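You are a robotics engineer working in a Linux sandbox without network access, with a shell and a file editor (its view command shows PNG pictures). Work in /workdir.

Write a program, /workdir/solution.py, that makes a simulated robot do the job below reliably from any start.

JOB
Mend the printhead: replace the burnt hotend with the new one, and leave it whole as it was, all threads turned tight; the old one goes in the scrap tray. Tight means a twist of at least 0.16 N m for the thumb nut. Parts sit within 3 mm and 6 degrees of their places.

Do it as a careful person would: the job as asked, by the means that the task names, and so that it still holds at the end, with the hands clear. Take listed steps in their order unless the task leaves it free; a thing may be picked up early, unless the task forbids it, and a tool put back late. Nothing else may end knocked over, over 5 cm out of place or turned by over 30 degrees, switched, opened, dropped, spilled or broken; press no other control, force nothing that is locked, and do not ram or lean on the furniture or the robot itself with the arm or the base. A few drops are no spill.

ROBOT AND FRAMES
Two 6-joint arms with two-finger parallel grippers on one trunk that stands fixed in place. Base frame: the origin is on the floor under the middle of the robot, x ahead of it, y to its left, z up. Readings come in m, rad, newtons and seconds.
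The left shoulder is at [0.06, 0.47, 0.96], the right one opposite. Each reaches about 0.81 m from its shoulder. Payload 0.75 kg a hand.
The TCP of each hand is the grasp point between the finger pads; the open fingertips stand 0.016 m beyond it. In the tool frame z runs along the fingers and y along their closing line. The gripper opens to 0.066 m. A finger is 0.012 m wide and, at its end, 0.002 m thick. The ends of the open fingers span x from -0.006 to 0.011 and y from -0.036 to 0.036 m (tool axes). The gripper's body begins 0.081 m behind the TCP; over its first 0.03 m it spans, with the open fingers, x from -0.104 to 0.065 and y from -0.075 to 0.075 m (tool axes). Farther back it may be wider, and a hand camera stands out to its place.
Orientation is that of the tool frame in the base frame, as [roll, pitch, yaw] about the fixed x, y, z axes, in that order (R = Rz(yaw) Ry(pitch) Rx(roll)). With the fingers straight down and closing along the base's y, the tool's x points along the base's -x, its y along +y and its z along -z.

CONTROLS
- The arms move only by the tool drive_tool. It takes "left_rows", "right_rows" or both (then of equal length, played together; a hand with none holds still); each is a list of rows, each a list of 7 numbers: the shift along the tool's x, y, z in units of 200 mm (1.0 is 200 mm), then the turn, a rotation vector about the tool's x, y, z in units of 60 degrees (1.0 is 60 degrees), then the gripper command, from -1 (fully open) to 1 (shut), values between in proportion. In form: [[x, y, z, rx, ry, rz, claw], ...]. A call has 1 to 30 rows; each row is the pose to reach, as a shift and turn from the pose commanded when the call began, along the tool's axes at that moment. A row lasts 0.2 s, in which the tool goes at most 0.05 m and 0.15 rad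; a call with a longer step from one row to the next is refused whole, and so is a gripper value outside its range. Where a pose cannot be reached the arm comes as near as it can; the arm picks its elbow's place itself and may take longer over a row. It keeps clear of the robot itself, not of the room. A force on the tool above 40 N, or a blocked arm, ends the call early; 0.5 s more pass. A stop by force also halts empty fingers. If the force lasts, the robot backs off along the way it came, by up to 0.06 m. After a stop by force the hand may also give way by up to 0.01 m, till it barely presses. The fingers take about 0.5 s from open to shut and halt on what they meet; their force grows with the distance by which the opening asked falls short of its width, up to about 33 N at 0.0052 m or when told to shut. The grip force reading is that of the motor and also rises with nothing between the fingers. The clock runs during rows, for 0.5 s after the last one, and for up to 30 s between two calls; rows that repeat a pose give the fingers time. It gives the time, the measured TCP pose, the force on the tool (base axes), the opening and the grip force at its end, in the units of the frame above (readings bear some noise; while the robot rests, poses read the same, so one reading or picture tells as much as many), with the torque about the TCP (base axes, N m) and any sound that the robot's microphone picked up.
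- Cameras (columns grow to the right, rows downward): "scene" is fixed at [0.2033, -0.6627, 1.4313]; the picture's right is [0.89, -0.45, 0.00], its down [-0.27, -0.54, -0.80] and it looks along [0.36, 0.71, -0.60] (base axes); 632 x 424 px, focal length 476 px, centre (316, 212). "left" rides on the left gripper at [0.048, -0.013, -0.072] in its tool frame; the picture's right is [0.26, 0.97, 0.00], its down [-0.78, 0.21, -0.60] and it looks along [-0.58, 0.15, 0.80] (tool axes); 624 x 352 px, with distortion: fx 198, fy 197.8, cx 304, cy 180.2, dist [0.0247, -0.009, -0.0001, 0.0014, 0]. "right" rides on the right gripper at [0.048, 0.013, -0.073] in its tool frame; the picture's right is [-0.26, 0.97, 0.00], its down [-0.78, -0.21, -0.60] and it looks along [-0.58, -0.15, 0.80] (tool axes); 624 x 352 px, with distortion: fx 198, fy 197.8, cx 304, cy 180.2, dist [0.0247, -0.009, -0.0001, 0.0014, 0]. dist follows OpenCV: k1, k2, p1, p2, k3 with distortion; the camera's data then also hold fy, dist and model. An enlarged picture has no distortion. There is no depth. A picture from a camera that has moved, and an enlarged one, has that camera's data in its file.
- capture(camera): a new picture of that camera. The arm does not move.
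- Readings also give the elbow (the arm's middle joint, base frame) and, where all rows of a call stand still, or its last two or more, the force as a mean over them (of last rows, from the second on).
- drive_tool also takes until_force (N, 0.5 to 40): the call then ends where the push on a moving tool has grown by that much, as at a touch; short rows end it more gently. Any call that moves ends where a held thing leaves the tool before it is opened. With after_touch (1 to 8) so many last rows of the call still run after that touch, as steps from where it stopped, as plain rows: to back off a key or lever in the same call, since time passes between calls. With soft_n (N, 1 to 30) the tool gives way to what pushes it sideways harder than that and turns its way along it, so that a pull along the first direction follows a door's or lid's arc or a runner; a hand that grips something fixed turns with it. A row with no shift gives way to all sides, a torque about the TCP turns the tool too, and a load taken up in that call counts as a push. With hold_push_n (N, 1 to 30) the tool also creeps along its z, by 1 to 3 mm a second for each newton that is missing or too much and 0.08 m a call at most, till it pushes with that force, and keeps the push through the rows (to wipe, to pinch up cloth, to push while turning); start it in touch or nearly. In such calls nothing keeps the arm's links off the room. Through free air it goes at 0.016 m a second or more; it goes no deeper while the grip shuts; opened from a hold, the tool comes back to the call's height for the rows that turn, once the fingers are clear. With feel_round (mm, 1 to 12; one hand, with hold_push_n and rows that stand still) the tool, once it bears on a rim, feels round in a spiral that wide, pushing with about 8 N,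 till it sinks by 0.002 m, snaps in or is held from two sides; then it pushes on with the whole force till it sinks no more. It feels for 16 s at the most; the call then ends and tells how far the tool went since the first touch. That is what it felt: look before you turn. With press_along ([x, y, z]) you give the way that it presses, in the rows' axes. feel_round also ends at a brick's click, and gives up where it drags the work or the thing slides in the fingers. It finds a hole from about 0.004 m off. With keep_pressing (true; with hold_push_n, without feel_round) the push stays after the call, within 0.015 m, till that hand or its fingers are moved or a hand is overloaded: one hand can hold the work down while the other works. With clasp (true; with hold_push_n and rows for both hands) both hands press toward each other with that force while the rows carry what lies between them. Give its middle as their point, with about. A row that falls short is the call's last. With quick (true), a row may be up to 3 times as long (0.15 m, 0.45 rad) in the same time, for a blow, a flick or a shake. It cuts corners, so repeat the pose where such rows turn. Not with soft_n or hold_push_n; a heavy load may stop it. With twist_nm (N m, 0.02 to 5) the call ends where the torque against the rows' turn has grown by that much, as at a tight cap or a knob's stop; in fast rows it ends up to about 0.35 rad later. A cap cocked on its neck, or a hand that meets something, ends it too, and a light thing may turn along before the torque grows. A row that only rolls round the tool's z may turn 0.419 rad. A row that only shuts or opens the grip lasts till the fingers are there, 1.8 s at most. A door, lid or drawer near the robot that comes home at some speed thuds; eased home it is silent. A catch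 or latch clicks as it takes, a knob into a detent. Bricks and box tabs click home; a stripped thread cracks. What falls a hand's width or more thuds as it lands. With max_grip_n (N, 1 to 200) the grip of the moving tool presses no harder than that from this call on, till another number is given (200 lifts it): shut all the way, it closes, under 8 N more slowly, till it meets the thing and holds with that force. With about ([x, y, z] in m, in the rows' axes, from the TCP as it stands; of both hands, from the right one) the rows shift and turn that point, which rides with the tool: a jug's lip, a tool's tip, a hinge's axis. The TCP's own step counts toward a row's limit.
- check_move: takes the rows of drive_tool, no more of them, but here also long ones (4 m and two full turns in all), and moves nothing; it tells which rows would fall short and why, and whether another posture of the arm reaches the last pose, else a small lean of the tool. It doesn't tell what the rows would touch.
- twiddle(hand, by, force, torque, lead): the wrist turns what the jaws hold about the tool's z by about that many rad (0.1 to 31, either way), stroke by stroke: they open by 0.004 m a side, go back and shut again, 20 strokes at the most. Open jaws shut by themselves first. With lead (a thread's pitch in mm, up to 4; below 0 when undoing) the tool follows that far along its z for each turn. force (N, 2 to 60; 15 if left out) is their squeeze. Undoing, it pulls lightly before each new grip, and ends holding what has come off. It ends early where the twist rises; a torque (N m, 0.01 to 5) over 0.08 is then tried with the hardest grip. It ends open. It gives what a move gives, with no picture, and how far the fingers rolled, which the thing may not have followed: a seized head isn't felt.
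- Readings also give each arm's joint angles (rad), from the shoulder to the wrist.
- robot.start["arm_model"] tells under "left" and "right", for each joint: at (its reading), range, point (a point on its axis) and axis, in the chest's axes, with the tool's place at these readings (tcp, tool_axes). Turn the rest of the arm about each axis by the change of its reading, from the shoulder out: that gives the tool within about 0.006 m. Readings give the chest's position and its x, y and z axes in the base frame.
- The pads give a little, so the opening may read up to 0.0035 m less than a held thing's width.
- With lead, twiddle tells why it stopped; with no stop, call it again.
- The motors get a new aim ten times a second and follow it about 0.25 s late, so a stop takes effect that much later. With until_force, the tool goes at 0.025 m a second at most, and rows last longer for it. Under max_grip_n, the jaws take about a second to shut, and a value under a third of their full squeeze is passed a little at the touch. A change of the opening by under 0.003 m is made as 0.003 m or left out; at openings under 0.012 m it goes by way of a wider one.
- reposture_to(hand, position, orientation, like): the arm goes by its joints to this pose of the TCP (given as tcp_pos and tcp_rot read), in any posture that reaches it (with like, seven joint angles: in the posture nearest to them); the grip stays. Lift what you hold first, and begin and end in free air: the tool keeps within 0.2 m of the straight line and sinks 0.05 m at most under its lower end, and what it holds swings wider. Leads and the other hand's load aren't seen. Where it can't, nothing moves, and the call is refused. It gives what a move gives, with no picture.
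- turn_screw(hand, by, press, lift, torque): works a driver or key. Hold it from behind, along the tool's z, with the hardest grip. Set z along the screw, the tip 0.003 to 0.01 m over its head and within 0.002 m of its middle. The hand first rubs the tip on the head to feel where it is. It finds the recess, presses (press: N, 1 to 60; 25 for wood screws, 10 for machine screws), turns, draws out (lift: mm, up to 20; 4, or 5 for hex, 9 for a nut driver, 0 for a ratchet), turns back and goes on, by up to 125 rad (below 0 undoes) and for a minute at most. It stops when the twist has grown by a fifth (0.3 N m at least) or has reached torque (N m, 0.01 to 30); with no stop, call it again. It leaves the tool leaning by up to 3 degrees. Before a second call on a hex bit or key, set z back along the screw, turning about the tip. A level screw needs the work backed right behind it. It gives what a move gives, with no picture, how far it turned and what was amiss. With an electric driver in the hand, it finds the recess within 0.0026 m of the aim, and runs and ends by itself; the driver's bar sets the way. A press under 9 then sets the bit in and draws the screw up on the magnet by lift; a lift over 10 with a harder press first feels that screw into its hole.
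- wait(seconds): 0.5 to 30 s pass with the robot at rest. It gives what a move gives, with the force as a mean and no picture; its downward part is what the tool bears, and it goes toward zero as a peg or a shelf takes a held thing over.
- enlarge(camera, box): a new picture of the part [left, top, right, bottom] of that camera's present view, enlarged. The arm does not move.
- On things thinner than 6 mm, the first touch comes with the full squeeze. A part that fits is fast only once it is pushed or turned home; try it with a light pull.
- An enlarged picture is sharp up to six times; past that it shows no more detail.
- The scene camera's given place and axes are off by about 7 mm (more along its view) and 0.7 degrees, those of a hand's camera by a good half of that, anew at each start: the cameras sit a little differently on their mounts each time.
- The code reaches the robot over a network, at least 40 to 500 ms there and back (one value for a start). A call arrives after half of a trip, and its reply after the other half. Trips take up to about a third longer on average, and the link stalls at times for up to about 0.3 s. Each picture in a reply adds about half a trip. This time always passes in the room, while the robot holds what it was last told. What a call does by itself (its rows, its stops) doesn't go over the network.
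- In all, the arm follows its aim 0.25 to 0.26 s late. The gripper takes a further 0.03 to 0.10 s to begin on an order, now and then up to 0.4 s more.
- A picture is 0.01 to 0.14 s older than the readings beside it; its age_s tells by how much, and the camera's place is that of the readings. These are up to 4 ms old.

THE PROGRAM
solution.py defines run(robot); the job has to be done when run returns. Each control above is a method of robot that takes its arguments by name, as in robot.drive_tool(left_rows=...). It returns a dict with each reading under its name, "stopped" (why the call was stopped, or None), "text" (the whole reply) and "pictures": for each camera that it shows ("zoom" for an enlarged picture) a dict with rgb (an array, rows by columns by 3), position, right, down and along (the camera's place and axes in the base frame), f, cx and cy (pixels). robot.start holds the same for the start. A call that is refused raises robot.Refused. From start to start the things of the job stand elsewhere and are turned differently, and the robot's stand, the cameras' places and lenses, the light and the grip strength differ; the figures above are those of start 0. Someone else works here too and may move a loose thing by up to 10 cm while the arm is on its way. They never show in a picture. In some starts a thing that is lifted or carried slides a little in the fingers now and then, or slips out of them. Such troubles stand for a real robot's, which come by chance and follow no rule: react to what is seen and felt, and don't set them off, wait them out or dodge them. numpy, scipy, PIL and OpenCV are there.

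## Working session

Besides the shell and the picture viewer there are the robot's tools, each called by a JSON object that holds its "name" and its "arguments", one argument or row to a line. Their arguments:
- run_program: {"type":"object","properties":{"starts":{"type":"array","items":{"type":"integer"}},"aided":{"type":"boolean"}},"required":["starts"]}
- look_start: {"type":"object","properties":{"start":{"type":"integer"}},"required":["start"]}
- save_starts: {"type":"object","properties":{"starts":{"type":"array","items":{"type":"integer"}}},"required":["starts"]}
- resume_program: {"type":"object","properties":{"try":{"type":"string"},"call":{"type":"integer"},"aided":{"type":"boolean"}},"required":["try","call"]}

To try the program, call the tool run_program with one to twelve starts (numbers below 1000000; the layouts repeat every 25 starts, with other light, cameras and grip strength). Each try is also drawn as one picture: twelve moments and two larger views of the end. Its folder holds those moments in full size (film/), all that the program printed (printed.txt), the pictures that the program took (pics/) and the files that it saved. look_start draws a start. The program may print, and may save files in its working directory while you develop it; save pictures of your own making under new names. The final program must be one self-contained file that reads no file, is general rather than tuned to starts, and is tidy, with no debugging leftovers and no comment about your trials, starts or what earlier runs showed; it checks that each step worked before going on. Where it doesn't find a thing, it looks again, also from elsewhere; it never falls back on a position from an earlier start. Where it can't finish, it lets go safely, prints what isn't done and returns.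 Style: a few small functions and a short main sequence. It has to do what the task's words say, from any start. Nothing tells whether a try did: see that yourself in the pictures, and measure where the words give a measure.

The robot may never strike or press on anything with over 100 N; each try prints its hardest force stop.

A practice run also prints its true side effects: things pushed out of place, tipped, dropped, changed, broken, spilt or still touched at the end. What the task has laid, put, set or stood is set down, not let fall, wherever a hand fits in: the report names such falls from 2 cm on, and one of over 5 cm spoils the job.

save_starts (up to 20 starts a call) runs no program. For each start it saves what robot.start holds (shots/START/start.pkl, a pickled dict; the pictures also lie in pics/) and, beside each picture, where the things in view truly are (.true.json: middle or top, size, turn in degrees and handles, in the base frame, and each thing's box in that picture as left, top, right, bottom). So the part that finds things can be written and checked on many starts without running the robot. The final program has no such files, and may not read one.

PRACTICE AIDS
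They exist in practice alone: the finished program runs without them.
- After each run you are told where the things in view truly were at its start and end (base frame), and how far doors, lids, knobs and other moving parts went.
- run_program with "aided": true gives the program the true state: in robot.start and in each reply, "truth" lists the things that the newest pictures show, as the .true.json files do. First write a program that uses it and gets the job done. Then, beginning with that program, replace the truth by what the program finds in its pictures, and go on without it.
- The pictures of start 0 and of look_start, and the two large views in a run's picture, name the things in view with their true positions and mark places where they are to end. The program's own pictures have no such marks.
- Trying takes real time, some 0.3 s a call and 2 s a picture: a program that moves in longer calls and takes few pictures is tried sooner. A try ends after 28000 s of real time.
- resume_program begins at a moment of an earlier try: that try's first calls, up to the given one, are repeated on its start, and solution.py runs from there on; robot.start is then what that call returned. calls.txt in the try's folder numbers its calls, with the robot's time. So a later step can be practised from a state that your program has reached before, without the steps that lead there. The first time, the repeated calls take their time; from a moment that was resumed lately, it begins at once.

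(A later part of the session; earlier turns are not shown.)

```bash
cd /workdir; cat src/job.py
```

```text
# ---------------------------------------------------------------- taking and setting down

def span(thing):
    return Hand.STROKE if thing.turns else 2 * thing.width * MM


def grasp(thing, azimuth=np.pi, tilt=0.0):
    """Tool pose, in the thing's frame, for a grip. Across its length, a hotend is taken corner to corner."""
    across = thing.model is HOTEND and abs(np.sin(azimuth)) > 0.7
    hold = np.array((-8.5, 0, 15) if across else thing.hold, float)
    hold += np.sin(tilt) * np.array([6 * np.cos(azimuth), 6 * np.sin(azimuth), 4])
    return pose(hold * MM, pointing(azimuth, tilt)) @ pose((-PAD if thing.turns or tilt else 0, 0, -TIP))


def grasps(thing):
    """All the grips that the thing allows, the most upright and square first."""
    sides = (180, 0, 64, 116, 244, 296) if thing.model is HOTEND else range(180, 540, 360 // (thing.turns or 12))
    options = itertools.product(range(0, 56, 5), (0, 4, -4, 8, -8, 12, -12), sides)
    return [grasp(thing, (side + skew) * DEG, tilt * DEG)
            for tilt, skew, side in sorted(options, key=lambda o: o[0] + abs(o[1]) + 20 * (o[2] % 30 > 0))]


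def clearance(thing, grip):
    """How far the fingertips reach below the top of the thing."""
    return thing.height - apply(grip, (PAD, 0, TIP))[2]


def reach_round(bench, hand, thing, grip):
    """Bring the open fingers down on both sides of the thing."""
    hand.spread_to(span(thing))
    clear = clearance(thing, grip)
    bench.travel(hand, raised(bench.where(thing) @ grip, clear + 20 * MM))
    bench.look(hand, thing)
    hand.move(raised(bench.where(thing) @ grip, clear + 4 * MM), pace=0.012)
    bench.look(hand, thing)
    hand.trim(raised(bench.where(thing) @ grip, clear + 4 * MM), within=1.5 * MM)
    hand.move(bench.where(thing) @ grip, pace=0.008)
    hand.trim(bench.where(thing) @ grip, within=0.7 * MM)


def pick_up(bench, hand, thing, grip):
    """Take the thing and lift it clear of the bench, or of the guides on the stand."""
    reach_round(bench, hand, thing, grip)
    if thing.on_stand is not None and thing in bench.nuts and lift_of(thing) < THREAD + 3 * MM:
        undo(bench, hand, thing)
    hand.shut(thing.squeeze)
    if not hand.grips(thing):
        raise Trouble(f'the fingers did not close on the {thing.name}')
    T, carrier = bench.where(thing), bench.carrier(thing)
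    free = BENCH + thing.rise * MM - T[2, 3] if carrier is bench.stand else 0
    hand.hold(thing, grip)
    bench.lose(thing, T)
    hand.rise(max(free, 0) + 10 * MM, pace=0.008)
    if carrier is bench.stand:
        bench.nudged(carrier)
        bench.look(hand, carrier)
    hand.check_load()


def set_down(bench, hand, T):
    """Stand the held thing at pose T and let go."""
    thing = hand.held
    bench.travel(hand, raised(T, 8 * MM) @ inv(hand.grip))
    hand.check_load()
    hand.move(raised(T, -1.5 * MM) @ inv(hand.grip), pace=0.005, free=False)
    bench.note(thing, planar(*hand.load[:2, 3], T[2, 3], yaw_of(hand.load)), 1.5, 1.5)
    clear = clearance(thing, inv(hand.grip))
    hand.open(hand.opening + 14 * MM)
    hand.rise(clear + 20 * MM)
    bench.look(hand, thing)


def first_place(bench, hand, thing, grip, places):
    """The first of the places that the hand can serve with this grip, or None."""
    return next((T for T in places if bench.fits(hand, T @ grip, thing, 10 * MM, bench.tray)), None)


def ferry(bench, hand, thing, places):
    """Move the thing to one of the places, with any grip that allows it. False if none does."""
    if hand.held is not thing:
        grip = next((grip for grip in grasps(thing) if bench.fits(hand, bench.where(thing) @ grip, thing, 4 * MM)
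                     and first_place(bench, hand, thing, grip, places) is not None), None)
        if grip is None:
            return False
        pick_up(bench, hand, thing, grip)
    T = first_place(bench, hand, thing, inv(hand.grip), places)
    set_down(bench, hand, T if T is not None else planar(*hand.load[:2, 3], bench.mat.level(hand.load[:2, 3]), yaw_of(hand.load)))
    return T is not None


def parking(bench, thing, near, yaws, clear=0.0):
    """Free places from which the left hand can take the thing upright, this far clear of the handover."""
    places = (T for T in bench.free_places(thing, near, yaws)
              if norm(T[:2, 3] - HANDOVER) > clear and bench.fits(bench.left, T @ grasp(thing), thing, 14 * MM))
    return list(itertools.islice(places, 20 * len(yaws)))


def beside_stand(bench, thing):
    stand, shoulder = bench.belief[bench.stand], bench.left.chain.point[0]
    return parking(bench, thing, (0.88 * stand[:3, 3] + 0.12 * shoulder)[:2], [yaw_of(stand)], 0.15)


def between_hands(bench, thing):
    """Places that both hands reach, with the thing pointing along the right arm."""
    way = HANDOVER - bench.right.chain.point[0][:2]
    return parking(bench, thing, HANDOVER, np.arctan2(way[1], way[0]) + np.array([np.pi, 0]))


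def make_way(bench, hand):
    """Take a hand back to its own side of the bench."""
    bench.travel(hand, hand.vantage(np.r_[Bench.LOOKOUTS[hand.side][0], BENCH], 0.32))


def trace(bench, hand, thing):
    """See to it that it is known where a thing is."""
    if hand is bench.left and not bench.stand.known:
        bench.find(hand, bench.stand)
    if hand.held is thing or bench.carrier(thing).known:
        return
    if bench.astray(thing):
        bench.travel(hand, hand.vantage(apply(bench.belief[bench.stand], thing.home[:3, 3]), 0.17))
        thing.on_stand = bench.inspect(hand, thing, thing.home, spread(np.array([1, 1, 4]), 3))
        if thing.on_stand is not None:
            return
    bench.find(hand, thing, first=int(thing.model is HOTEND))


def bring_near(bench, thing):
    """Get a thing to where the left hand can take it upright."""
    left, right = bench.left, bench.right
    if right.held is not thing:
        trace(bench, left, thing)
        if left.held is not thing and bench.fits(left, bench.where(thing) @ grasp(thing), thing, 4 * MM):
            return
        if ferry(bench, left, thing, parking(bench, thing, bench.where(thing)[:2, 3], ANY_WAY)):
            return
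        make_way(bench, left)
        bench.find(right, thing)
    ferry(bench, right, thing, parking(bench, thing, HANDOVER, ANY_WAY))
    make_way(bench, right)
    raise Trouble(f'the {thing.name} lay out of the left hand\'s reach')


# ---------------------------------------------------------------- the thumb nuts

def lift_of(part):
    """How far a part on the stand is above its seat."""
    return part.on_stand[2, 3] - part.home[2, 3]


def regrip(bench, hand, nut, roll):
    """Open the fingers, swing the wrist to this angle and centre it on the nut."""
    hand.spread_to(34 * MM)
    hand.roll(roll)
    azimuth = yaw_of(inv(bench.where(nut)) @ hand.tool) + np.pi
    hand.trim(bench.where(nut) @ grasp(nut, azimuth), within=1 * MM, tries=2)


def stroke(bench, hand, nut, way, **options):
    """One swing of the wrist on the nut: way 1 undoes it, -1 does it up."""
    regrip(bench, hand, nut, -way * SWING)
    hand.claw = 1.0
    hand.roll(way * SWING, **options)
    if not hand.grips(nut):
        raise Trouble('the fingers lost the thumb nut')
    nut.on_stand = raised(nut.home, np.clip(lift_of(nut) + way * PITCH * SWING / np.pi, 0, THREAD))


def undo(bench, hand, nut):
    """Turn the nut till a light pull lifts it."""
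    for count in range(16):
        stroke(bench, hand, nut, 1, max_grip_n=15 if count else 30)
        if lift_of(nut) > THREAD - 0.2 * MM:
            start = hand.tool
            hand.rise(5 * MM)
            if hand.tool[2, 3] - start[2, 3] > 2.5 * MM:
                nut.on_stand = raised(nut.on_stand, hand.tool[2, 3] - start[2, 3])
                return
            hand.move(start, free=False)
    raise Trouble('the thumb nut does not come off')


def wring(bench, hand, nut):
    """Turn on in small steps with the hardest grip; True once the twist shows the nut to be tight."""
    regrip(bench, hand, nut, 0.5)
    bench.nudged(bench.stand)
    bench.look(hand, bench.stand)
    regrip(bench, hand, nut, 0.4)
    hand.shut(200)
    for _ in range(12):
        hand.roll(hand.aim[5] - 0.05)
        if abs(hand.reply[hand.side + '_wrist_torque'][2]) > TWIST:
            return hand.grips(nut)
    return False


def do_up(bench, hand, nut):
    """Run the nut down its stud and tighten it."""
    reach_round(bench, hand, nut, grasp(nut))
    for _ in range(14):
        try:
            stroke(bench, hand, nut, -1, max_grip_n=15, twist_nm=0.08)
        except Stopped:
            if wring(bench, hand, nut):
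                hand.roll(hand.aim[5] + 0.03)
                return
    raise Trouble('the thumb nut does not get tight')


# ---------------------------------------------------------------- putting parts on

def sight(bench, hand):
    """Measure the held part and the stand; gives the part's pose on the stand."""
    hand.check_load()
    bench.look(hand, bench.stand)
    return inv(bench.belief[bench.stand]) @ hand.load


def enter(bench, hand, part, above):
    """Bring the held part's foot into its guides, trying round the aim if it catches."""
    entry = (part.rise - part.seat[2]) * MM
    bench.travel(hand, above(entry + 8 * MM))
    for aside in np.array([(0, 0), (0, 0), (1, 0), (-1, 0), (0, 1), (0, -1)]) * 0.7 * MM:
        sight(bench, hand)
        hand.move(above(entry + 3 * MM, aside), pace=0.01)
        sight(bench, hand)
        hand.trim(above(entry + 1.5 * MM, aside), hand.grip[:3, 3], within=0.25 * MM, tries=5)
        hand.move(above(entry - 5 * MM, aside), pace=0.002, free=False)
        bench.nudged(bench.stand, 0.4, 0.3)
        if sight(bench, hand)[2, 3] < part.rise * MM - 2.5 * MM:
            return
        hand.rise(8 * MM)
    raise Trouble(f'the {part.name} does not go on')


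def seat(bench, hand, part):
    """Put the held part in its place on the stand."""
    def above(dz, aside=(0, 0)):
        return bench.belief[bench.stand] @ pose((*aside, dz)) @ part.home @ inv(hand.grip)

    rest = THREAD if part in bench.nuts else 0
    enter(bench, hand, part, above)
    hand.move(above(rest - 2 * MM), pace=0.005, free=False)
    if part is bench.duct:
        press_home(hand)
    part.on_stand = raised(part.home, rest)
    hand.open(span(part))
    bench.nudged(bench.stand)
    verify(bench, hand, part, rest + 1.5 * MM)


def press_home(hand):
    hand.drive([[0, 0, 0, 0, 0, 0, hand.claw]] * 15, hold_push_n=26)
    hand.aim = hand.q + hand.sag


def verify(bench, hand, part, lift):
    """Draw the hand up and see that the part sits in its place, no more than lift above its seat."""
    hand.spread_to(span(part))
    bench.travel(hand, raised(bench.where(part) @ grasp(part), 40 * MM))
    guess = part.on_stand
    bench.lose(part, bench.where(part))
    bench.look(hand, bench.stand)
    part.on_stand = bench.inspect(hand, part, guess, spread(np.array([0.4, 0.4, 2]), 1.5))
    if not sits(part, lift):
        raise Trouble(f'the {part.name} does not sit in its place')
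    part.on_stand = raised(part.home, lift_of(part) * (lift_of(part) > 1.5 * MM))


def sits(part, lift):
    if part.on_stand is None:
        return False
    d = gap(part.home, part.on_stand)
    return norm(d[:2]) < 2 * MM and d[2] < lift and norm(d[3:6 if part.turns else 5]) < 4 * DEG


# ---------------------------------------------------------------- the steps

def get_ready(bench):
    """Learn how the cameras sit, and find the stand and the scrap tray."""
    for hand, thing in [(bench.right, bench.tray), (bench.left, bench.stand)]:
        for place in [(0.56, np.sign(hand.chain.point[0][1]) * 0.52), *Bench.LOOKOUTS[hand.side]]:
            bench.travel(hand, hand.vantage(np.r_[place, BENCH], 0.28))
            if hand.calibrate():
                break
        bench.find(hand, thing)
        for turn in (-0.8, 1.2):
            T = hand.vantage(apply(bench.belief[thing], (0, 0, 0.04)), 0.22, turn)
            if T is not None:
                bench.travel(hand, T)
                bench.look(hand, thing)
        make_way(bench, hand)
    bench.find(bench.left, bench.new, first=3)


def take_off(bench, part):
    """Take a part off the stand and leave it on the bench."""
    hand = bench.left
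    trace(bench, hand, part)
    if part.on_stand is not None:
        pick_up(bench, hand, part, grasp(part))
    if hand.held:
        ferry(bench, hand, part, between_hands(bench, part) if part is bench.old else beside_stand(bench, part))


def scrap(bench, old):
    """The right hand lays the burnt hotend in the tray."""
    hand = bench.right
    make_way(bench, bench.left)
    bench.find(hand, bench.tray)
    if not hand.held:
        bench.find(hand, old, first=1)
    if hand.held or not in_tray(bench, old):
        places = [bench.belief[bench.tray] @ planar(0, 0, 4 * MM, yaw) @ pose((7 * MM, 0, 0)) for yaw in ANY_WAY]
        ferry(bench, hand, old, places)
        bench.look(hand, bench.tray)
    if not in_tray(bench, old):
        raise Trouble('the burnt hotend is not in the tray')
    make_way(bench, hand)


def in_tray(bench, thing):
    return np.all(np.abs(apply(inv(bench.belief[bench.tray]) @ bench.where(thing), (-7 * MM, 0, 0))[:2]) < 35 * MM)


def put_on(bench, part):
    hand = bench.left
    trace(bench, hand, part)
    if sits(part, (THREAD if part in bench.nuts else 0) + 1.5 * MM):
        return
    if not hand.held:
        if part.on_stand is None:
            bring_near(bench, part)
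        pick_up(bench, hand, part, grasp(part))
    seat(bench, hand, part)


def tighten(bench, nut):
    put_on(bench, nut)
    do_up(bench, bench.left, nut)
    nut.on_stand = nut.home
    bench.left.open(span(nut))
    verify(bench, bench.left, nut, 1.5 * MM)


def recover(bench, hand):
    """After trouble: note what the fingers have lost, and draw an empty hand up."""
    if hand.held and not hand.grips(hand.held):
        bench.lose(hand.held, hand.load)
        hand.held = None
    if not hand.held and hand.opening > 10 * MM:
        hand.open(hand.opening + 12 * MM)
    if not (hand.held and bench.stand.known) and hand.tool[2, 3] < BENCH + 0.13:
        hand.rise(BENCH + 0.14 - hand.tool[2, 3])


def attempt(bench, step, *args):
    for _ in range(6):
        try:
            return step(bench, *args)
        except Trouble as trouble:
            print(f'Trying again: {trouble}.')
            for hand in (bench.left, bench.right):
                recover(bench, hand)
    raise Trouble('too many tries')


def plan(bench):
    return ([(get_ready,)]
            + [(take_off, part) for part in [*bench.covers, bench.old]] + [(scrap, bench.old)]
            + [(put_on, part) for part in [bench.new, bench.duct, bench.clamp, bench.fan, bench.guard]]
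            + [(tighten, nut) for nut in bench.nuts])
```

```bash
cd /workdir; cat src/vis.py src/est.py
```

```text
import functools
import itertools
from dataclasses import dataclass

import cv2
import numpy as np
from scipy.spatial import ConvexHull
from scipy.spatial.distance import cdist
from scipy.spatial.transform import Rotation

MM = 0.001
DEG = np.pi / 180


# ---------------------------------------------------------------- geometry

def pose(p=(0, 0, 0), R=None):
    T = np.eye(4)
    T[:3, 3] = p
    if R is not None:
        T[:3, :3] = R
    return T


def rot(v):
    return Rotation.from_rotvec(v).as_matrix()


def rotvec(R):
    return Rotation.from_matrix(R).as_rotvec()


def planar(x, y, z, yaw):
    return pose((x, y, z), rot((0, 0, yaw)))


def yaw_of(T):
    return np.arctan2(T[1, 0], T[0, 0])


def inv(T):
    return pose(-T[:3, :3].T @ T[:3, 3], T[:3, :3].T)


def apply(T, X):
    return np.asarray(X) @ T[:3, :3].T + T[:3, 3]


def gap(A, B):
    """Shift and turn, in the outer frame's axes, that take pose A to pose B."""
    return np.r_[B[:3, 3] - A[:3, 3], rotvec(B[:3, :3] @ A[:3, :3].T)]


def moved(T, d):
    return pose(T[:3, 3] + d[:3], rot(d[3:]) @ T[:3, :3])


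def norm(v):
    return np.linalg.norm(v, axis=-1)


# ---------------------------------------------------------------- shapes (sizes in mm)

def outline(lx, ly, r, z, at=(0, 0), n=5):
    """Rectangle at height z whose corners are cut by arcs of n points."""
    pts = []
    for k, (sx, sy) in enumerate([(1, 1), (-1, 1), (-1, -1), (1, -1)]):
        for a in (k + np.linspace(0, 1, n)) * np.pi / 2:
            pts.append((at[0] + sx * (lx / 2 - r) + r * np.cos(a), at[1] + sy * (ly / 2 - r) + r * np.sin(a), z))
    return np.array(pts)


def circle(r, z, at=(0, 0), n=24):
    a = np.arange(n) * 2 * np.pi / n
    return np.c_[at[0] + r * np.cos(a), at[1] + r * np.sin(a), np.full(n, z)]


def slab(lx, ly, r, z0, z1, at=(0, 0), top=0.0, foot=0.0, n=5):
    """Corner points of a rounded block with chamfers at its top and foot."""
    levels = [(z0, foot), (z1, top)] + [(z, 0) for z, c in [(z0 + foot, foot), (z1 - top, top)] if c]
    return np.vstack([outline(lx - 2 * c, ly - 2 * c, max(r - c, 0.05), z, at, n) for z, c in levels])


def rod(r, z0, z1, at=(0, 0), n=24):
    return np.vstack([circle(r, z0, at, n), circle(r, z1, at, n)])


class Model:
    """Convex solids, and loops drawn on upward faces, as points along their edges, which may be rough.

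    Shades only hide and touch other things; of a hollow model, nothing else does."""

    def __init__(self, solids, loops=(), shades=(), pitch=1.5, rough=0.0, hollow=False):
        up = np.array([0, 0, 1.0])
        self.rough = rough * MM
        self.solids = [pts * MM for pts in [*solids, *shades]]
        self.planes, edges, base = [], [], 0
        for k, pts in enumerate([*solids, *shades]):
            hull = ConvexHull(pts)
            self.planes.append(np.unique(hull.equations.round(5), axis=0) * [1, 1, 1, MM])
            normal = hull.equations[:, :3]
            for f, others in enumerate(hull.neighbors if k < len(solids) else ()):
                for j, g in enumerate(others):
                    if g > f and normal[f] @ normal[g] < 0.999:
                        edges.append((*(base + np.delete(hull.simplices[f], j)), normal[f], normal[g], k))
            base += len(pts) * (k < len(solids))
        if hollow:
            del self.solids[:len(solids)], self.planes[:len(solids)]
        for pts in loops:
            edges += [(base + i, base + (i + 1) % len(pts), up, up, -1) for i in range(len(pts))]
            base += len(pts)
        self.corners = np.vstack([*solids, *loops]) * MM
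        a, b, n1, n2, owner = map(np.array, zip(*edges))
        span = self.corners[b] - self.corners[a]
        count = np.maximum(1, np.round(norm(span) / (pitch * MM))).astype(int)
        e = np.repeat(np.arange(len(a)), count)
        self.ends = a[e], b[e], np.concatenate([(np.arange(c) + 0.5) / c for c in count])[:, None]
        self.points = self.corners[a[e]] + span[e] * self.ends[2]
        self.size = norm(np.vstack(self.solids)).max()
        self.tangent = (span / norm(span)[:, None])[e]
        self.length = (norm(span) / count)[e] / (pitch * MM)
        self.n1, self.n2, self.owner = n1[e], n2[e], owner[e]
        self.crease = (np.sum(self.n1 * self.n2, 1) < 0.5) | (self.owner < 0)

    def facing(self, eye):
        """Which edge points make an outline or a sharp crease as seen from eye, and which an outline."""
        ray = eye - self.points
        f1, f2 = np.sum(ray * self.n1, 1) > 0, np.sum(ray * self.n2, 1) > 0
        return (f1 != f2) | (f1 & f2 & self.crease), f1 != f2

    def hides(self, eye, X, grow=-0.1 * MM):
        """Which of the points X lie behind this model as seen from eye."""
        hidden = np.zeros(len(X), bool)
        for planes in self.planes:
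            d0 = X @ planes[:, :3].T + planes[:, 3] - grow
            d1 = eye @ planes[:, :3].T + planes[:, 3] - grow
            t = d0 / (d0 - d1 + 1e-12)
            enter = np.where(d0 > 0, np.where(d1 > 0, 9, t), 0).max(1)
            leave = np.where((d1 > 0) & (d0 <= 0), t, 1).min(1)
            hidden |= enter < leave
        return hidden

    def holds(self, X, grow):
        """Whether any of the points X lies within grow of this model."""
        return any(np.any((X @ planes[:, :3].T + planes[:, 3]).max(1) < grow) for planes in self.planes)


def touching(these, those, margin):
    """Whether two lists of posed models come within margin of each other."""
    for a, A in these:
        for b, B in those:
            T = inv(B) @ A
            if norm(T[:3, 3]) < a.size + b.size + margin and (
                    b.holds(apply(T, a.points[::4]), margin) or a.holds(apply(inv(T), b.points[::4]), margin)):
                return True
    return False


# ---------------------------------------------------------------- pictures

class Picture:
    """An enlarged (distortion-free) picture; poses are given in its camera's frame."""

    def __init__(self, data):
        self.rgb = data['rgb']
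        self.f = np.array([data['f'], data.get('fy', data['f'])])
        self.c = np.array([data['cx'], data['cy']]) - 0.5
        self.size = np.array(self.rgb.shape[1::-1])
        self.given = pose(data['position'], Rotation.from_matrix(
            np.c_[data['right'], data['down'], data['along']]).as_matrix())
        self.tone = cv2.GaussianBlur(self.rgb.astype(np.float32), (0, 0), 0.7)

    def project(self, X):
        return X[..., :2] / np.maximum(X[..., 2:], 1e-3) * self.f + self.c

    def ray(self, px):
        px = np.asarray(px, float)
        return np.concatenate([(px - self.c) / self.f, np.ones(px.shape[:-1] + (1,))], -1)

    def sample(self, image, px):
        px = px.astype(np.float32)
        return cv2.remap(image, px[..., 0], px[..., 1], cv2.INTER_LINEAR, borderMode=cv2.BORDER_REPLICATE)

    def patches(self, colour, others, grow=5):
        """The pixels of each of the patches of a colour that the other things do not cover."""
        light = self.tone.sum(2)
        white = np.median(self.tone[light >= np.percentile(light, 90)], 0)
        ground = cv2.medianBlur(self.rgb, 61).astype(np.float32)
        odd = norm(self.tone - ground) > 0.2 * (norm(ground) + 20)
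        mask = colour(*(self.tone / white).transpose(2, 0, 1), odd).astype(np.uint8)
        for model, T, _ in others:
            for solid in model.solids:
                px = np.clip(self.project(apply(T, solid)), -9999, 9999).astype(np.int32)
                cv2.fillConvexPoly(mask, cv2.convexHull(px), 0)
                cv2.polylines(mask, [cv2.convexHull(px)], True, 0, grow)
        mask = cv2.morphologyEx(mask, cv2.MORPH_OPEN, np.ones((2, 2)))
        count, label = cv2.connectedComponents(cv2.dilate(mask, np.ones((grow, grow))))
        return [np.argwhere((label == k) & (mask > 0))[:, ::-1] for k in range(1, count)]

    def visible(self, model, T, others=()):
        """Indices of the model's edge points that show, and their weights."""
        shown, rim = model.facing(inv(T)[:3, 3])
        i = np.flatnonzero(shown)
        X = apply(T, model.points[i])
        px = self.project(X)
        i = i[(X[:, 2] > 0.02) & np.all((px > 4) & (px < self.size - 5), 1)]
        i = i[(model.owner[i] < 0) | ~model.hides(inv(T)[:3, 3], model.points[i])]
        for other, To, grow in others:
            i = i[~other.hides(inv(To)[:3, 3], apply(inv(To) @ T, model.points[i]), grow)]
        return i, model.length[i] * np.where(rim[i] | (model.owner[i] < 0), 1.0, 0.5)

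    def normals(self, X, tangent):
        px = self.project(X)
        t = self.project(X + 1e-4 * tangent) - px
        t /= norm(t)[..., None] + 1e-9
        return px, t[..., ::-1] * [1, -1]

    def edges(self, px, n, reach, grain=1.0):
        """Offsets and strengths of colour edges along the normals n through the pixels px."""
        s = np.arange(-reach - 2, reach + 3)
        line = px[:, None] + s[None, :, None] * n[:, None]
        t = (n[:, ::-1] * [1, -1])[:, None]
        profile = sum(self.sample(self.tone, line + k * grain * t) for k in (-1.5, 0, 1.5)) / 3
        g = norm(profile[:, 2:] - profile[:, :-2])
        left, mid, right = g[:, :-2], g[:, 1:-1], g[:, 2:]
        contrast = mid / (profile[:, 2:-2].mean(2) + 30)
        peak = (mid > left) & (mid >= right) & (contrast > 0.05)
        offset = s[2:-2] + 0.5 * (left - right) / np.minimum(left - 2 * mid + right, -1e-6)
        return np.where(peak, offset, 1e3), np.where(peak, contrast / (contrast + 0.25), 0)

    def showing(self, group, T, others):
        """Visible edge points, their tangents and weights, of models posed within a group."""
        out = []
        for k, (model, A) in enumerate(group):
            mates = [(m, T @ B, -0.1 * MM) for j, (m, B) in enumerate(group) if j != k]
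            i, w = self.visible(model, T @ A, mates + list(others))
            out.append((apply(A, model.points[i]), model.tangent[i] @ A[:3, :3].T, w))
        return [np.concatenate(x) for x in zip(*out)]

    def fit(self, group, T, prior, cov, others, blur=4.0):
        """Draw a group's edges onto the picture's, from pose T. Gives pose, covariance and matched share."""
        pull = np.linalg.inv(cov)
        grain = max(1, group[0][0].rough * self.f[0] / T[2, 3])
        for k, width in enumerate(np.maximum(grain, np.r_[np.geomspace(blur, 1, 7), 1, 1])):
            if k % 3 == 0:
                P, tangent, w = self.showing(group, T, others)
            if w.sum() < 15:
                return T, cov, 0.0
            X = apply(T, P)
            px, n = self.normals(X, tangent @ T[:3, :3].T)
            offsets, strength = self.edges(px, n, int(2.5 * width) + 1, grain)
            score = strength * np.exp(-0.5 * (offsets / width) ** 2)
            best = np.arange(len(X)), score.argmax(1)
            g = np.c_[n * self.f, -np.sum(n * (px - self.c), 1)] / X[:, 2:]
            J = np.c_[g, np.cross(X - T[:3, 3], g)]
            W = w * score[best] / (2 * width) ** 2
            info = J.T @ (J * W[:, None]) + pull
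            T = moved(T, np.linalg.solve(info, J.T @ (W * offsets[best]) + pull @ gap(T, prior)))
        return T, np.linalg.inv(info), float(w @ (score[best] > 0.1) / w.sum())

    def edge_maps(self):
        """Nearness to an edge, for each of eight directions."""
        gx, gy = (cv2.Sobel(self.tone, -1, *d) / 4 for d in [(1, 0), (0, 1)])
        level = self.tone.mean(2) + 30
        maps = []
        for a in np.arange(8) * np.pi / 8:
            along = norm(gx * np.cos(a) + gy * np.sin(a)) - norm(gy * np.cos(a) - gx * np.sin(a))
            c = np.maximum(along / level - 0.03, 0).astype(np.float32)
            maps.append(cv2.GaussianBlur(cv2.dilate(c / (c + 0.15), np.ones((3, 3))), (0, 0), 1.5))
        return np.array(maps)

    def search(self, group, prior, cov, others, tries=6000, keep=4):
        """The likeliest poses among many drawn about the prior, with their scores."""
        P, tangent, w = self.showing(group, prior, others)
        if w.sum() < 15:
            return []
        rng = np.random.default_rng(0)
        i = rng.choice(len(P), 160, p=w / w.sum())
        root = np.linalg.cholesky(cov)
        z = rng.normal(size=(tries, 6))
        for spread in (0.3, 0.12, 0):
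            d = z @ root.T
            R = (rot(d[:, 3:]) @ prior[:3, :3]).transpose(0, 2, 1)
            px, n = self.normals(P[i] @ R + (prior[:3, 3] + d[:, :3])[:, None], tangent[i] @ R)
            u, v = np.clip(np.round(px), 0, self.size - 1).astype(int).transpose(2, 0, 1)
            way = np.round(np.arctan2(n[..., 1], n[..., 0]) * 8 / np.pi).astype(int) % 8
            score = self.edge_maps[way, v, u].mean(1)
            top = np.argsort(-score)[:40]
            if spread:
                z = np.repeat(z[top], tries // 120, 0)
                z += spread * rng.normal(size=z.shape)
        picks = []
        for k in np.argsort(-score)[:300]:
            if len(picks) < keep and all(norm(z[k] - z[j]) > 0.6 for j in picks):
                picks.append(k)
        return [(score[k], moved(prior, d[k])) for k in picks]

    def locate(self, group, prior, cov, others=(), sure=0.88, start=None):
        """Fit a group near its prior pose, searching wider if that does not match well."""
        best = self.fit(group, prior if start is None else start, prior, cov, others)
        if best[2] < sure:
            for _, T in self.search(group, prior, cov, others):
                best = max(best, self.fit(group, T, prior, cov, others, 3.0), key=lambda f: f[2])
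        return best


# ---------------------------------------------------------------- where things are

def spread(shift, turn):
    """Covariance of a pose from standard deviations in mm and degrees, one value or three of each."""
    return np.diag(np.r_[np.ones(3) * shift * MM, np.ones(3) * turn * DEG] ** 2)


def both(R):
    return np.kron(np.eye(2), R)


def lever(r):
    """Carries a small shift and turn over to a point r away."""
    L = np.eye(6)
    L[:3, 3:] = np.cross(r, np.eye(3))
    return L


class Belief:
    """One Kalman filter over the arms' joint errors, the camera mounts and the poses of things."""

    def __init__(self):
        self.value, self.slot, self.cov = {}, {}, np.zeros((0, 0))

    def __getitem__(self, key):
        return self.value[key]

    def set(self, key, value, cov):
        if key not in self.slot:
            self.slot[key] = slice(len(self.cov), len(self.cov) + 6)
            self.cov = np.pad(self.cov, (0, 6))
        self.value[key] = value
        self.fade(key, np.zeros(6), cov)

    def fade(self, key, keep, cov):
        s = self.slot[key]
        self.cov[s] *= keep[:, None]
        self.cov[:, s] *= keep
        self.cov[s, s] += cov

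    def loosen(self, key, cov):
        self.fade(key, np.ones(6), cov)

    def link(self, effects):
        """Sensitivity matrix and covariance of a pose that depends on the given entries."""
        A = np.zeros((6, len(self.cov)))
        for key, effect in effects.items():
            A[:, self.slot[key]] = effect
        return A, A @ self.cov @ A.T + spread(0.02, 0.01)

    def learn(self, effects, change, after):
        A, before = self.link(effects)
        K = self.cov @ A.T @ np.linalg.inv(before)
        self.cov -= K @ (before - after) @ K.T
        self.cov = (self.cov + self.cov.T) / 2
        for key, s in self.slot.items():
            v, d = self.value[key], K[s] @ change
            self.value[key] = moved(v, d) if v.ndim == 2 else v + d


class Chain:
    """Kinematics of one arm."""

    def __init__(self, model, chest):
        i = [k for k, (low, high) in enumerate(model['range']) if high > low]
        self.index = i
        self.q0, self.limits = np.array(model['at'])[i], np.array(model['range'])[i]
        self.point = np.array(model['point'])[i] + chest
        self.axis = np.array(model['axis'])[i] / norm(np.array(model['axis'])[i])[:, None]
        self.tool = pose(np.add(model['tcp'], chest), Rotation.from_matrix(np.transpose(model['tool_axes'])).as_matrix())

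    def forward(self, q):
        """Tool pose and Jacobian."""
        M, points, axes = np.eye(4), [], []
        for p, a, R in zip(self.point, self.axis, rot(self.axis * (q - self.q0)[:, None])):
            points.append(apply(M, p))
            axes.append(M[:3, :3] @ a)
            M = M @ pose(p - R @ p, R)
        T = M @ self.tool
        return T, np.c_[np.cross(axes, T[:3, 3] - points), axes].T

    def inverse(self, T, q):
        """Joints near q that give pose T, or None."""
        for _ in range(40):
            F, J = self.forward(q)
            e = gap(F, T)
            if norm(e) < 1e-6:
                return q
            step = np.linalg.solve(J.T @ J + 1e-6 * np.eye(6), J.T @ e)
            q = q + step * min(1, 0.4 / np.abs(step).max())
        return None
```

```bash
cd /workdir; cat src/parts.py src/bench.py
```

```text
# ---------------------------------------------------------------- the things of the job

BENCH = 0.74                                    # height of the bench top
MAT_TOP = BENCH + 8 * MM
STUDS = [(20, 20), (-20, -20)]                  # on the stand, mm; x runs from the duct to the extruder
STUD_TOP = 85 * MM
HOLES = STUDS + [(20, -20), (-20, 20)]
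TIP = 16 * MM                                   # the fingertips stand this far beyond the TCP
PITCH, THREAD = 0.8 * MM, 4.8 * MM              # of the studs; a nut is free this far over its seat
SWING = 2.8                                     # on a nut, the wrist rolls from this angle to its opposite
TWIST = 0.27                                    # N m read at the wrist, friction included, for a tight nut
HANDOVER = np.array([0.46, 0.06])               # both hands reach the bench about here
ANY_WAY = np.arange(0, 360, 20) * DEG
PAD = 3 * MM                                    # and their middle this far along the tool's x


def finger(side):
    blade = [(x, side * y, z) for z, xs, ys in [(16, (-1.85, 8.1), (0, 1.65)), (-39, (-21.55, 18.9), (5.4, 26.15))]
             for x in xs for y in ys]
    model = Model([np.array(blade)], shades=[slab(56, 26, 1, -66, -33, (0, side * 18), n=2)])
    model.crease[:] = False
    model.length *= model.points[:, 2] > -0.024
    return model


def plate(width, height, *loops):
    holes = [circle(2.75, height, at, 12) for at in HOLES]
    return Model([slab(width, width, 5.1, 0, height)], holes + [circle(r, z, n=40) for r, z in loops])


def bracket(u, v):
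    """The two walls, each with a lead-in, of one corner of the hotend's cradle."""
    section = [(0, 20), (3.1, 20), (0, 30), (1.1, 32), (3.1, 32)]
    return [np.array([(u * a, v * (12.4 + d), z) for a in (9, 17.5) for d, z in section]),
            np.array([(u * (14.4 + d), v * b, z) for b in (8.5, 12.4) for d, z in section])]


def lying(solid):
    """Lays a solid of the hotend along its axis."""
    return solid[:, [2, 0, 1]] + (0, 0, 12)


FINGERS = {side: finger(side) for side in (1, -1)}
STAND = Model(
    [slab(159.8, 99.9, 8.1, 4.5, 18, (10, 0), top=4), slab(135.5, 67.3, 4.7, 18, 20, (12, 0)),
     slab(42, 42, 5.2, 20, 46.2, (53, 0), n=2)]
    + [slab(41.7, 12.6, 3.5, 46.2, 56.2, (53, v), top=2, n=3) for v in (14.5, -14.5)]
    + [rod(r, z0, z1, at, 12) for at in STUDS for r, z0, z1 in [(4.8, 20, 44), (2.5, 44, 84)]]
    + [rod(3, 20, 26.8, (-39, v), 12) for v in (19.75, -19.75)]
    + [wall for u in (1, -1) for v in (1, -1) for wall in bracket(u, v)],
    [circle(3.2, 56.2, (53 + u, v), 10) for u in (16.1, -16.1) for v in (16.1, -16.1)])
NUT = Model([rod(11.7, 3, 13)], [circle(2.75, 13, n=12)], pitch=1.0, rough=0.35)
GUARD = plate(54, 8, (21.9, 8))
FAN = plate(49.9, 15, (8.9, 14.2))
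CLAMP = plate(53.9, 8, (10.45, 8))
DUCT = Model([slab(17.7, 51.9, 2.6, 24.1, 31, top=2.1, n=3)]
             + [slab(18, 12.5, 0.05, 0, 23.5, (0, v), n=2) for v in (19.65, -19.65)])
HOTEND = Model(
    [lying(slab(23.4, 23.4, 0.05, u - 0.95, u + 0.95, n=2)) for u in np.arange(-3, 4) * 4.33]
    + [lying(rod(r, u0, u1, n=16)) for r, u0, u1 in [(7, 14, 17), (5, 17, 22), (7, 22, 26), (2.6, -20, -14)]]
    + [lying(slab(19.8, 20, 1.1, -30.9, -20, n=2))], shades=[lying(rod(4, -40, 14, n=8))])
TRAY = Model([slab(106, 96, 9.6, 3, 30)], [outline(100, 90, 6.6, 30)], hollow=True,
             shades=[slab(*size, 1, 0, 30, side * np.array(at), n=2)
                     for side in (1, -1) for size, at in [((3, 96), (51.5, 0)), ((106, 3), (0, 46.5))]])
HEAP = Model([slab(80, 60, 1, 20, 88, (-10, 0), n=2)])          # where the parts lie on the stand
PALM = Model([slab(170, 150, 20, -130, -81, (-20, 0), n=3), slab(34, 60, 5, -100, -60, (48, 0), n=2)], pitch=2.5)

COLOURS = {                                     # from a pixel's share of white, and whether it stands out
    'red': lambda r, g, b, odd: (r > 2.8 * g) & (r > 2.4 * b) & (r > 0.15),
    'warm': lambda r, g, b, odd: (r > 1.8 * b) & (g > 1.2 * b) & (r > 0.25),
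    'teal': lambda r, g, b, odd: (g > 1.9 * r) & (g > 0.87 * b) & (g > 0.15),
    'blue': lambda r, g, b, odd: (b > 1.45 * r) & (b > 1.15 * g) & (b > 0.2),
    'dull': lambda r, g, b, odd: odd & (b < 1.45 * r) & (r < 1.8 * b) & (r < 0.6),
}


@dataclass(eq=False)
class Thing:
    name: str
    model: Model
    colour: str                 # of the patch by which it is spotted
    patch: tuple                # middle of that patch, mm
    turns: int = 1              # how many times it looks the same in a full turn; 0 if round
    seat: tuple = None          # its place on the stand, mm
    width: float = 0            # between the fingers, mm
    hold: tuple = None          # where the fingertips go, mm
    rise: float = 0             # height over the bench, mm, at which its foot is free of the stand's guides
    squeeze: float = 20         # N
    on_stand: np.ndarray = None     # its pose on the stand while it is there
    known: bool = False         # whether its pose on the bench is known

    @property
    def home(self):
        return pose(np.array(self.seat) * MM)

    @property
    def height(self):
        return self.model.corners[:, 2].max()

    @property
    def radius(self):
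        return norm(self.model.corners[:, :2]).max()


# ---------------------------------------------------------------- what stands on the bench

class Mat:
    """The outline of the blue mat, as far as pictures have shown it."""

    def __init__(self):
        self.rim = np.zeros((0, 2), np.float32)

    def add(self, hand, picture, others):
        blue = max(picture.patches(COLOURS['blue'], others), key=len, default=[])
        if len(blue) > 1500:
            points = hand.on_plane(picture, blue, MAT_TOP)[:, :2]
            points = points[norm(points - hand.camera[:2, 3]) < 0.3] / MM
            if len(points) > 1500:
                self.rim = cv2.convexHull(np.vstack([self.rim, points]).astype(np.float32))[:, 0]

    def depth(self, p):
        """How far inside the mat a place is; below 0 if outside."""
        return cv2.pointPolygonTest(self.rim, (p[0] / MM, p[1] / MM), True) * MM if len(self.rim) else -1

    def level(self, p):
        return MAT_TOP if self.depth(p) > 0 else BENCH


class Bench:
    """The things of the job, and how the hands' cameras find and follow them."""

    LIMITS = np.array([(0.39, -0.55), (0.76, 0.62)])
    LOOKOUTS = {'left': [(0.53, 0.36), (0.58, 0.1), (0.5, 0.52), (0.46, 0.1)],
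                'right': [(0.6, -0.3), (0.55, -0.05)]}
    GOOD = 0.75                                         # share of a thing's edges that a picture has to show

    def __init__(self, robot):
        self.belief, self.mat = Belief(), Mat()
        self.left, self.right = Hand(robot, 'left', self.belief), Hand(robot, 'right', self.belief)
        self.stand = Thing('stand', STAND, 'red', (53, 0, 56))
        self.tray = Thing('scrap tray', TRAY, 'red', (0, 0, 18), 2)
        self.nuts = [Thing('thumb nut', NUT, 'warm', (0, 0, 9), 0, (*at, 75), 24, (0, 0, 4), 85, 15) for at in STUDS]
        self.guard = Thing('fan guard', GUARD, 'warm', (0, 0, 7), 4, (0, 0, 67), 54, (0, 0, 2), 85)
        self.fan = Thing('fan', FAN, 'dull', (0, 0, 10), 4, (0, 0, 52), 50, (0, 0, 5), 85)
        self.clamp = Thing('clamp plate', CLAMP, 'warm', (0, 0, 7), 4, (0, 0, 44), 54, (0, 0, 2), 85)
        self.duct = Thing('air duct', DUCT, 'teal', (0, 0, 22), 2, (-39, 0, 20), 52, (0, 0, 20), 27, 30)
        self.old, self.new = (Thing(name, HOTEND, 'dull', (-6, 0, 16), 1, (0, 0, 20), 24, (3.5, 0, 18), 32, 30)
                              for name in ('burnt hotend', 'new hotend'))
        self.covers = [*self.nuts, self.guard, self.fan, self.clamp, self.duct]
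        for part in [*self.covers, self.old]:
            part.on_stand = part.home
        self.things = [self.stand, self.tray, *self.covers, self.old, self.new]

    def carrier(self, thing):
        return thing if thing.on_stand is None else self.stand

    def where(self, thing):
        return self.belief[thing] if thing.on_stand is None else self.belief[self.stand] @ thing.on_stand

    def group(self, thing):
        riders = [t for t in self.things if thing is self.stand and t.on_stand is not None]
        return [(thing.model, pose())] + [(t.model, t.on_stand) for t in riders]

    def standing(self, *but):
        """Models and poses of what is known to stand on the bench."""
        return [(t.model, self.where(t)) for t in self.things
                if self.carrier(t).known and t not in but and self.carrier(t) not in but]

    def hiding(self, hand, *but):
        """What may hide a thing from this hand's camera."""
        others = self.standing(*but)
        if self.stand in but and any(self.astray(t) for t in self.things):
            others.append((HEAP, self.belief[self.stand]))
        return hand.in_front() + [(model, inv(hand.camera) @ T, 0.8 * MM) for model, T in others]

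    def astray(self, part):
        """Whether a part was lost sight of over the stand."""
        lost = part.seat and not part.known and part.on_stand is None and part not in (self.left.held, self.right.held)
        return lost and part in self.belief.value and norm((self.belief[part] - self.belief[self.stand])[:2, 3]) < 0.08

    def note(self, thing, T, shift, turn):
        """Enter a thing as standing level, at about this pose."""
        cov = spread(np.array([shift, shift, 0.15]), np.array([0.05, 0.05, turn]))
        self.belief.set(thing, planar(*T[:3, 3], yaw_of(T)), cov)
        thing.known, thing.on_stand = True, None

    def lose(self, thing, T):
        """Enter a thing as no longer known; it was last at about T."""
        self.note(thing, T, 30, 10)
        thing.known = False

    def nudged(self, thing, shift=0.7, turn=0.5):
        self.belief.loosen(self.carrier(thing), spread(np.array([shift, shift, 0]), np.array([0, 0, turn])))

    # ------------------------------------------------------------ looking

    def match(self, hand, picture, thing, start=None):
        """Fit the thing to the picture and, if it fits, learn from that."""
        T = self.belief[thing]
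        effects, prior = hand.effects(T, thing), inv(hand.camera) @ T
        view = self.group(thing), prior, self.belief.link(effects)[1], self.hiding(hand, thing)
        T, cov, match = picture.locate(*view, start=start)
        if match > self.GOOD:
            self.belief.learn(effects, gap(prior, T), cov)
        return match > self.GOOD

    def look(self, hand, thing):
        """Refine a thing's pose from a close picture. If it is not there, it is no longer known."""
        thing = self.carrier(thing)
        picture = hand.photo(np.vstack([apply(self.belief[thing] @ A, m.corners) for m, A in self.group(thing)]))
        for shift in (3, 8, 0):
            if self.match(hand, picture, thing):
                return
            self.nudged(thing, shift, shift)
        thing.known = False
        raise Trouble(f'the {thing.name} is not where it was')

    def inspect(self, hand, part, near, cov):
        """A part's pose on the stand, sought about the given one; None if it is not there."""
        stand = inv(hand.camera) @ self.belief[self.stand]
        picture = hand.photo(apply(self.belief[self.stand] @ near, part.model.corners), 20)
        R = both(stand[:3, :3])
        T, _, match = picture.locate([(part.model, pose())], stand @ near, R @ cov @ R.T, self.hiding(hand, part))
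        return inv(stand) @ T if match > self.GOOD else None

    def recognise(self, hand, thing, spot):
        """Try whether the patch of colour at this spot belongs to the thing, turned any way."""
        reach = 1.1 * thing.radius + norm(thing.patch[:2]) * MM
        picture = hand.photo(spot + reach * np.array([(1, 0, 0), (-1, 0, 0), (0, 1, 0), (0, -1, 0)]))
        to_camera, group, others = inv(hand.camera), self.group(thing), self.hiding(hand, thing)
        last = yaw_of(self.belief[thing]) if thing in self.belief.value else 0
        R = both(to_camera[:3, :3])
        cov = R @ spread(np.array([5, 5, 6]), np.array([2.5, 2.5, 8 if thing.turns else 0.1])) @ R.T
        found, half = [], 180 / thing.turns if thing.turns else 1
        for yaw in last + np.arange(-half, half, 15) * DEG:
            T = to_camera @ planar(*spot, yaw) @ pose(-np.array(thing.patch) * MM)
            found += [(score, T, hit) for score, hit in picture.search(group, T, cov, others, 2400, 2)]
        fits = [picture.fit(group, hit, T, cov, others) for _, T, hit in sorted(found, key=lambda f: -f[0])[:8]]
        T, _, match = max(fits, key=lambda f: f[2], default=(None, None, 0))
        if match < 0.8:
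            return False
        seen = hand.camera @ T
        self.note(thing, planar(*seen[:2, 3], self.mat.level(seen[:2, 3]), yaw_of(seen)), 30, 10)
        thing.known = self.match(hand, picture, thing, T)
        return thing.known

    def survey(self, hand, thing):
        """Spots on the bench that have the thing's colour and could be it."""
        picture, others, spots = hand.photo(), self.hiding(hand, thing), []
        self.mat.add(hand, picture, others)
        for px in picture.patches(COLOURS[thing.colour], others):
            spot = hand.on_plane(picture, px.mean(0), BENCH + thing.patch[2] * MM)
            spot = hand.on_plane(picture, px.mean(0), self.mat.level(spot) + thing.patch[2] * MM)
            size = np.sqrt(len(px)) * apply(inv(hand.camera), spot)[2] / picture.f[0]
            inside = np.all((spot[:2] > self.LIMITS[0] - 0.02) & (spot[:2] < self.LIMITS[1]))
            if inside and 0.01 < size < 3 * thing.radius:
                spots.append(spot)
        return spots

    def find(self, hand, thing, first=0):
        """Search for a thing, first where it was last, then all over this hand's part of the bench."""
        places = [self.belief[thing][:2, 3]] if thing in self.belief.value else []
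        places += self.LOOKOUTS[hand.side][first:] + self.LOOKOUTS[hand.side][:first]
        for turn in (0, 0.8, -0.8):
            for place in places:
                T = hand.vantage(np.r_[place, BENCH], 0.32, turn)
                if T is not None:
                    self.travel(hand, T)
                    for spot in sorted(self.survey(hand, thing), key=lambda p: norm(p[:2] - places[0]))[:4]:
                        if self.recognise(hand, thing, spot):
                            return
        raise Trouble(f'the {thing.name} is nowhere to be seen')

    # ------------------------------------------------------------ free ways and places

    def travel(self, hand, T, pace=0.035):
        """Go to T, or to a safe height over it, as low as what stands in the way allows."""
        things = np.vstack([np.zeros((1, 3))] + [apply(A, model.points[::5]) for model, A in self.standing()])
        solids = hand.shape(pose()) + ([(hand.held.model, hand.grip)] if hand.held else [])
        own = np.vstack([apply(A, model.points[::8]) for model, A in solids])

        def dodge(A):
            X = apply(A, own)
            tops = things[:, 2] - 2 * np.maximum(0, cdist(X[:, :2], things[:, :2]) - 0.015)
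            return raised(A, max(0, (np.maximum(tops.max(1), MAT_TOP) + 10 * MM - X[:, 2]).max()))

        up = dodge(hand.tool)
        hand.move(*[up][:int(up[2, 3] > hand.tool[2, 3])], dodge(T), pace=pace, dodge=dodge)

    def fits(self, hand, tool, thing, margin, *but):
        """Whether the hand, opened for the thing, can stand at this pose."""
        return (hand.reaches(tool) and hand.reaches(raised(tool, 0.04))
                and apply(tool, PALM.corners)[:, 2].min() > MAT_TOP + 6 * MM
                and not touching(hand.shape(tool, span(thing)), self.standing(self.carrier(thing), *but), margin))

    def free_places(self, thing, near, yaws):
        """Level, free places for the thing near the left arm, the nearest first."""
        low, high = self.LIMITS + np.array([[1], [-1]]) * (thing.radius + 0.03)
        grid = np.mgrid[low[0]:high[0]:0.01, low[1]:high[1]:0.01].reshape(2, -1).T
        for p in grid[np.argsort(norm(grid - near))]:
            if norm(p - self.left.chain.point[0][:2]) < 0.61 and abs(self.mat.depth(p)) > thing.radius + 0.012:
                for yaw in yaws:
                    T = planar(*p, self.mat.level(p), yaw)
                    if not touching([(thing.model, T)], self.standing(thing), 22 * MM):
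                        yield T
```

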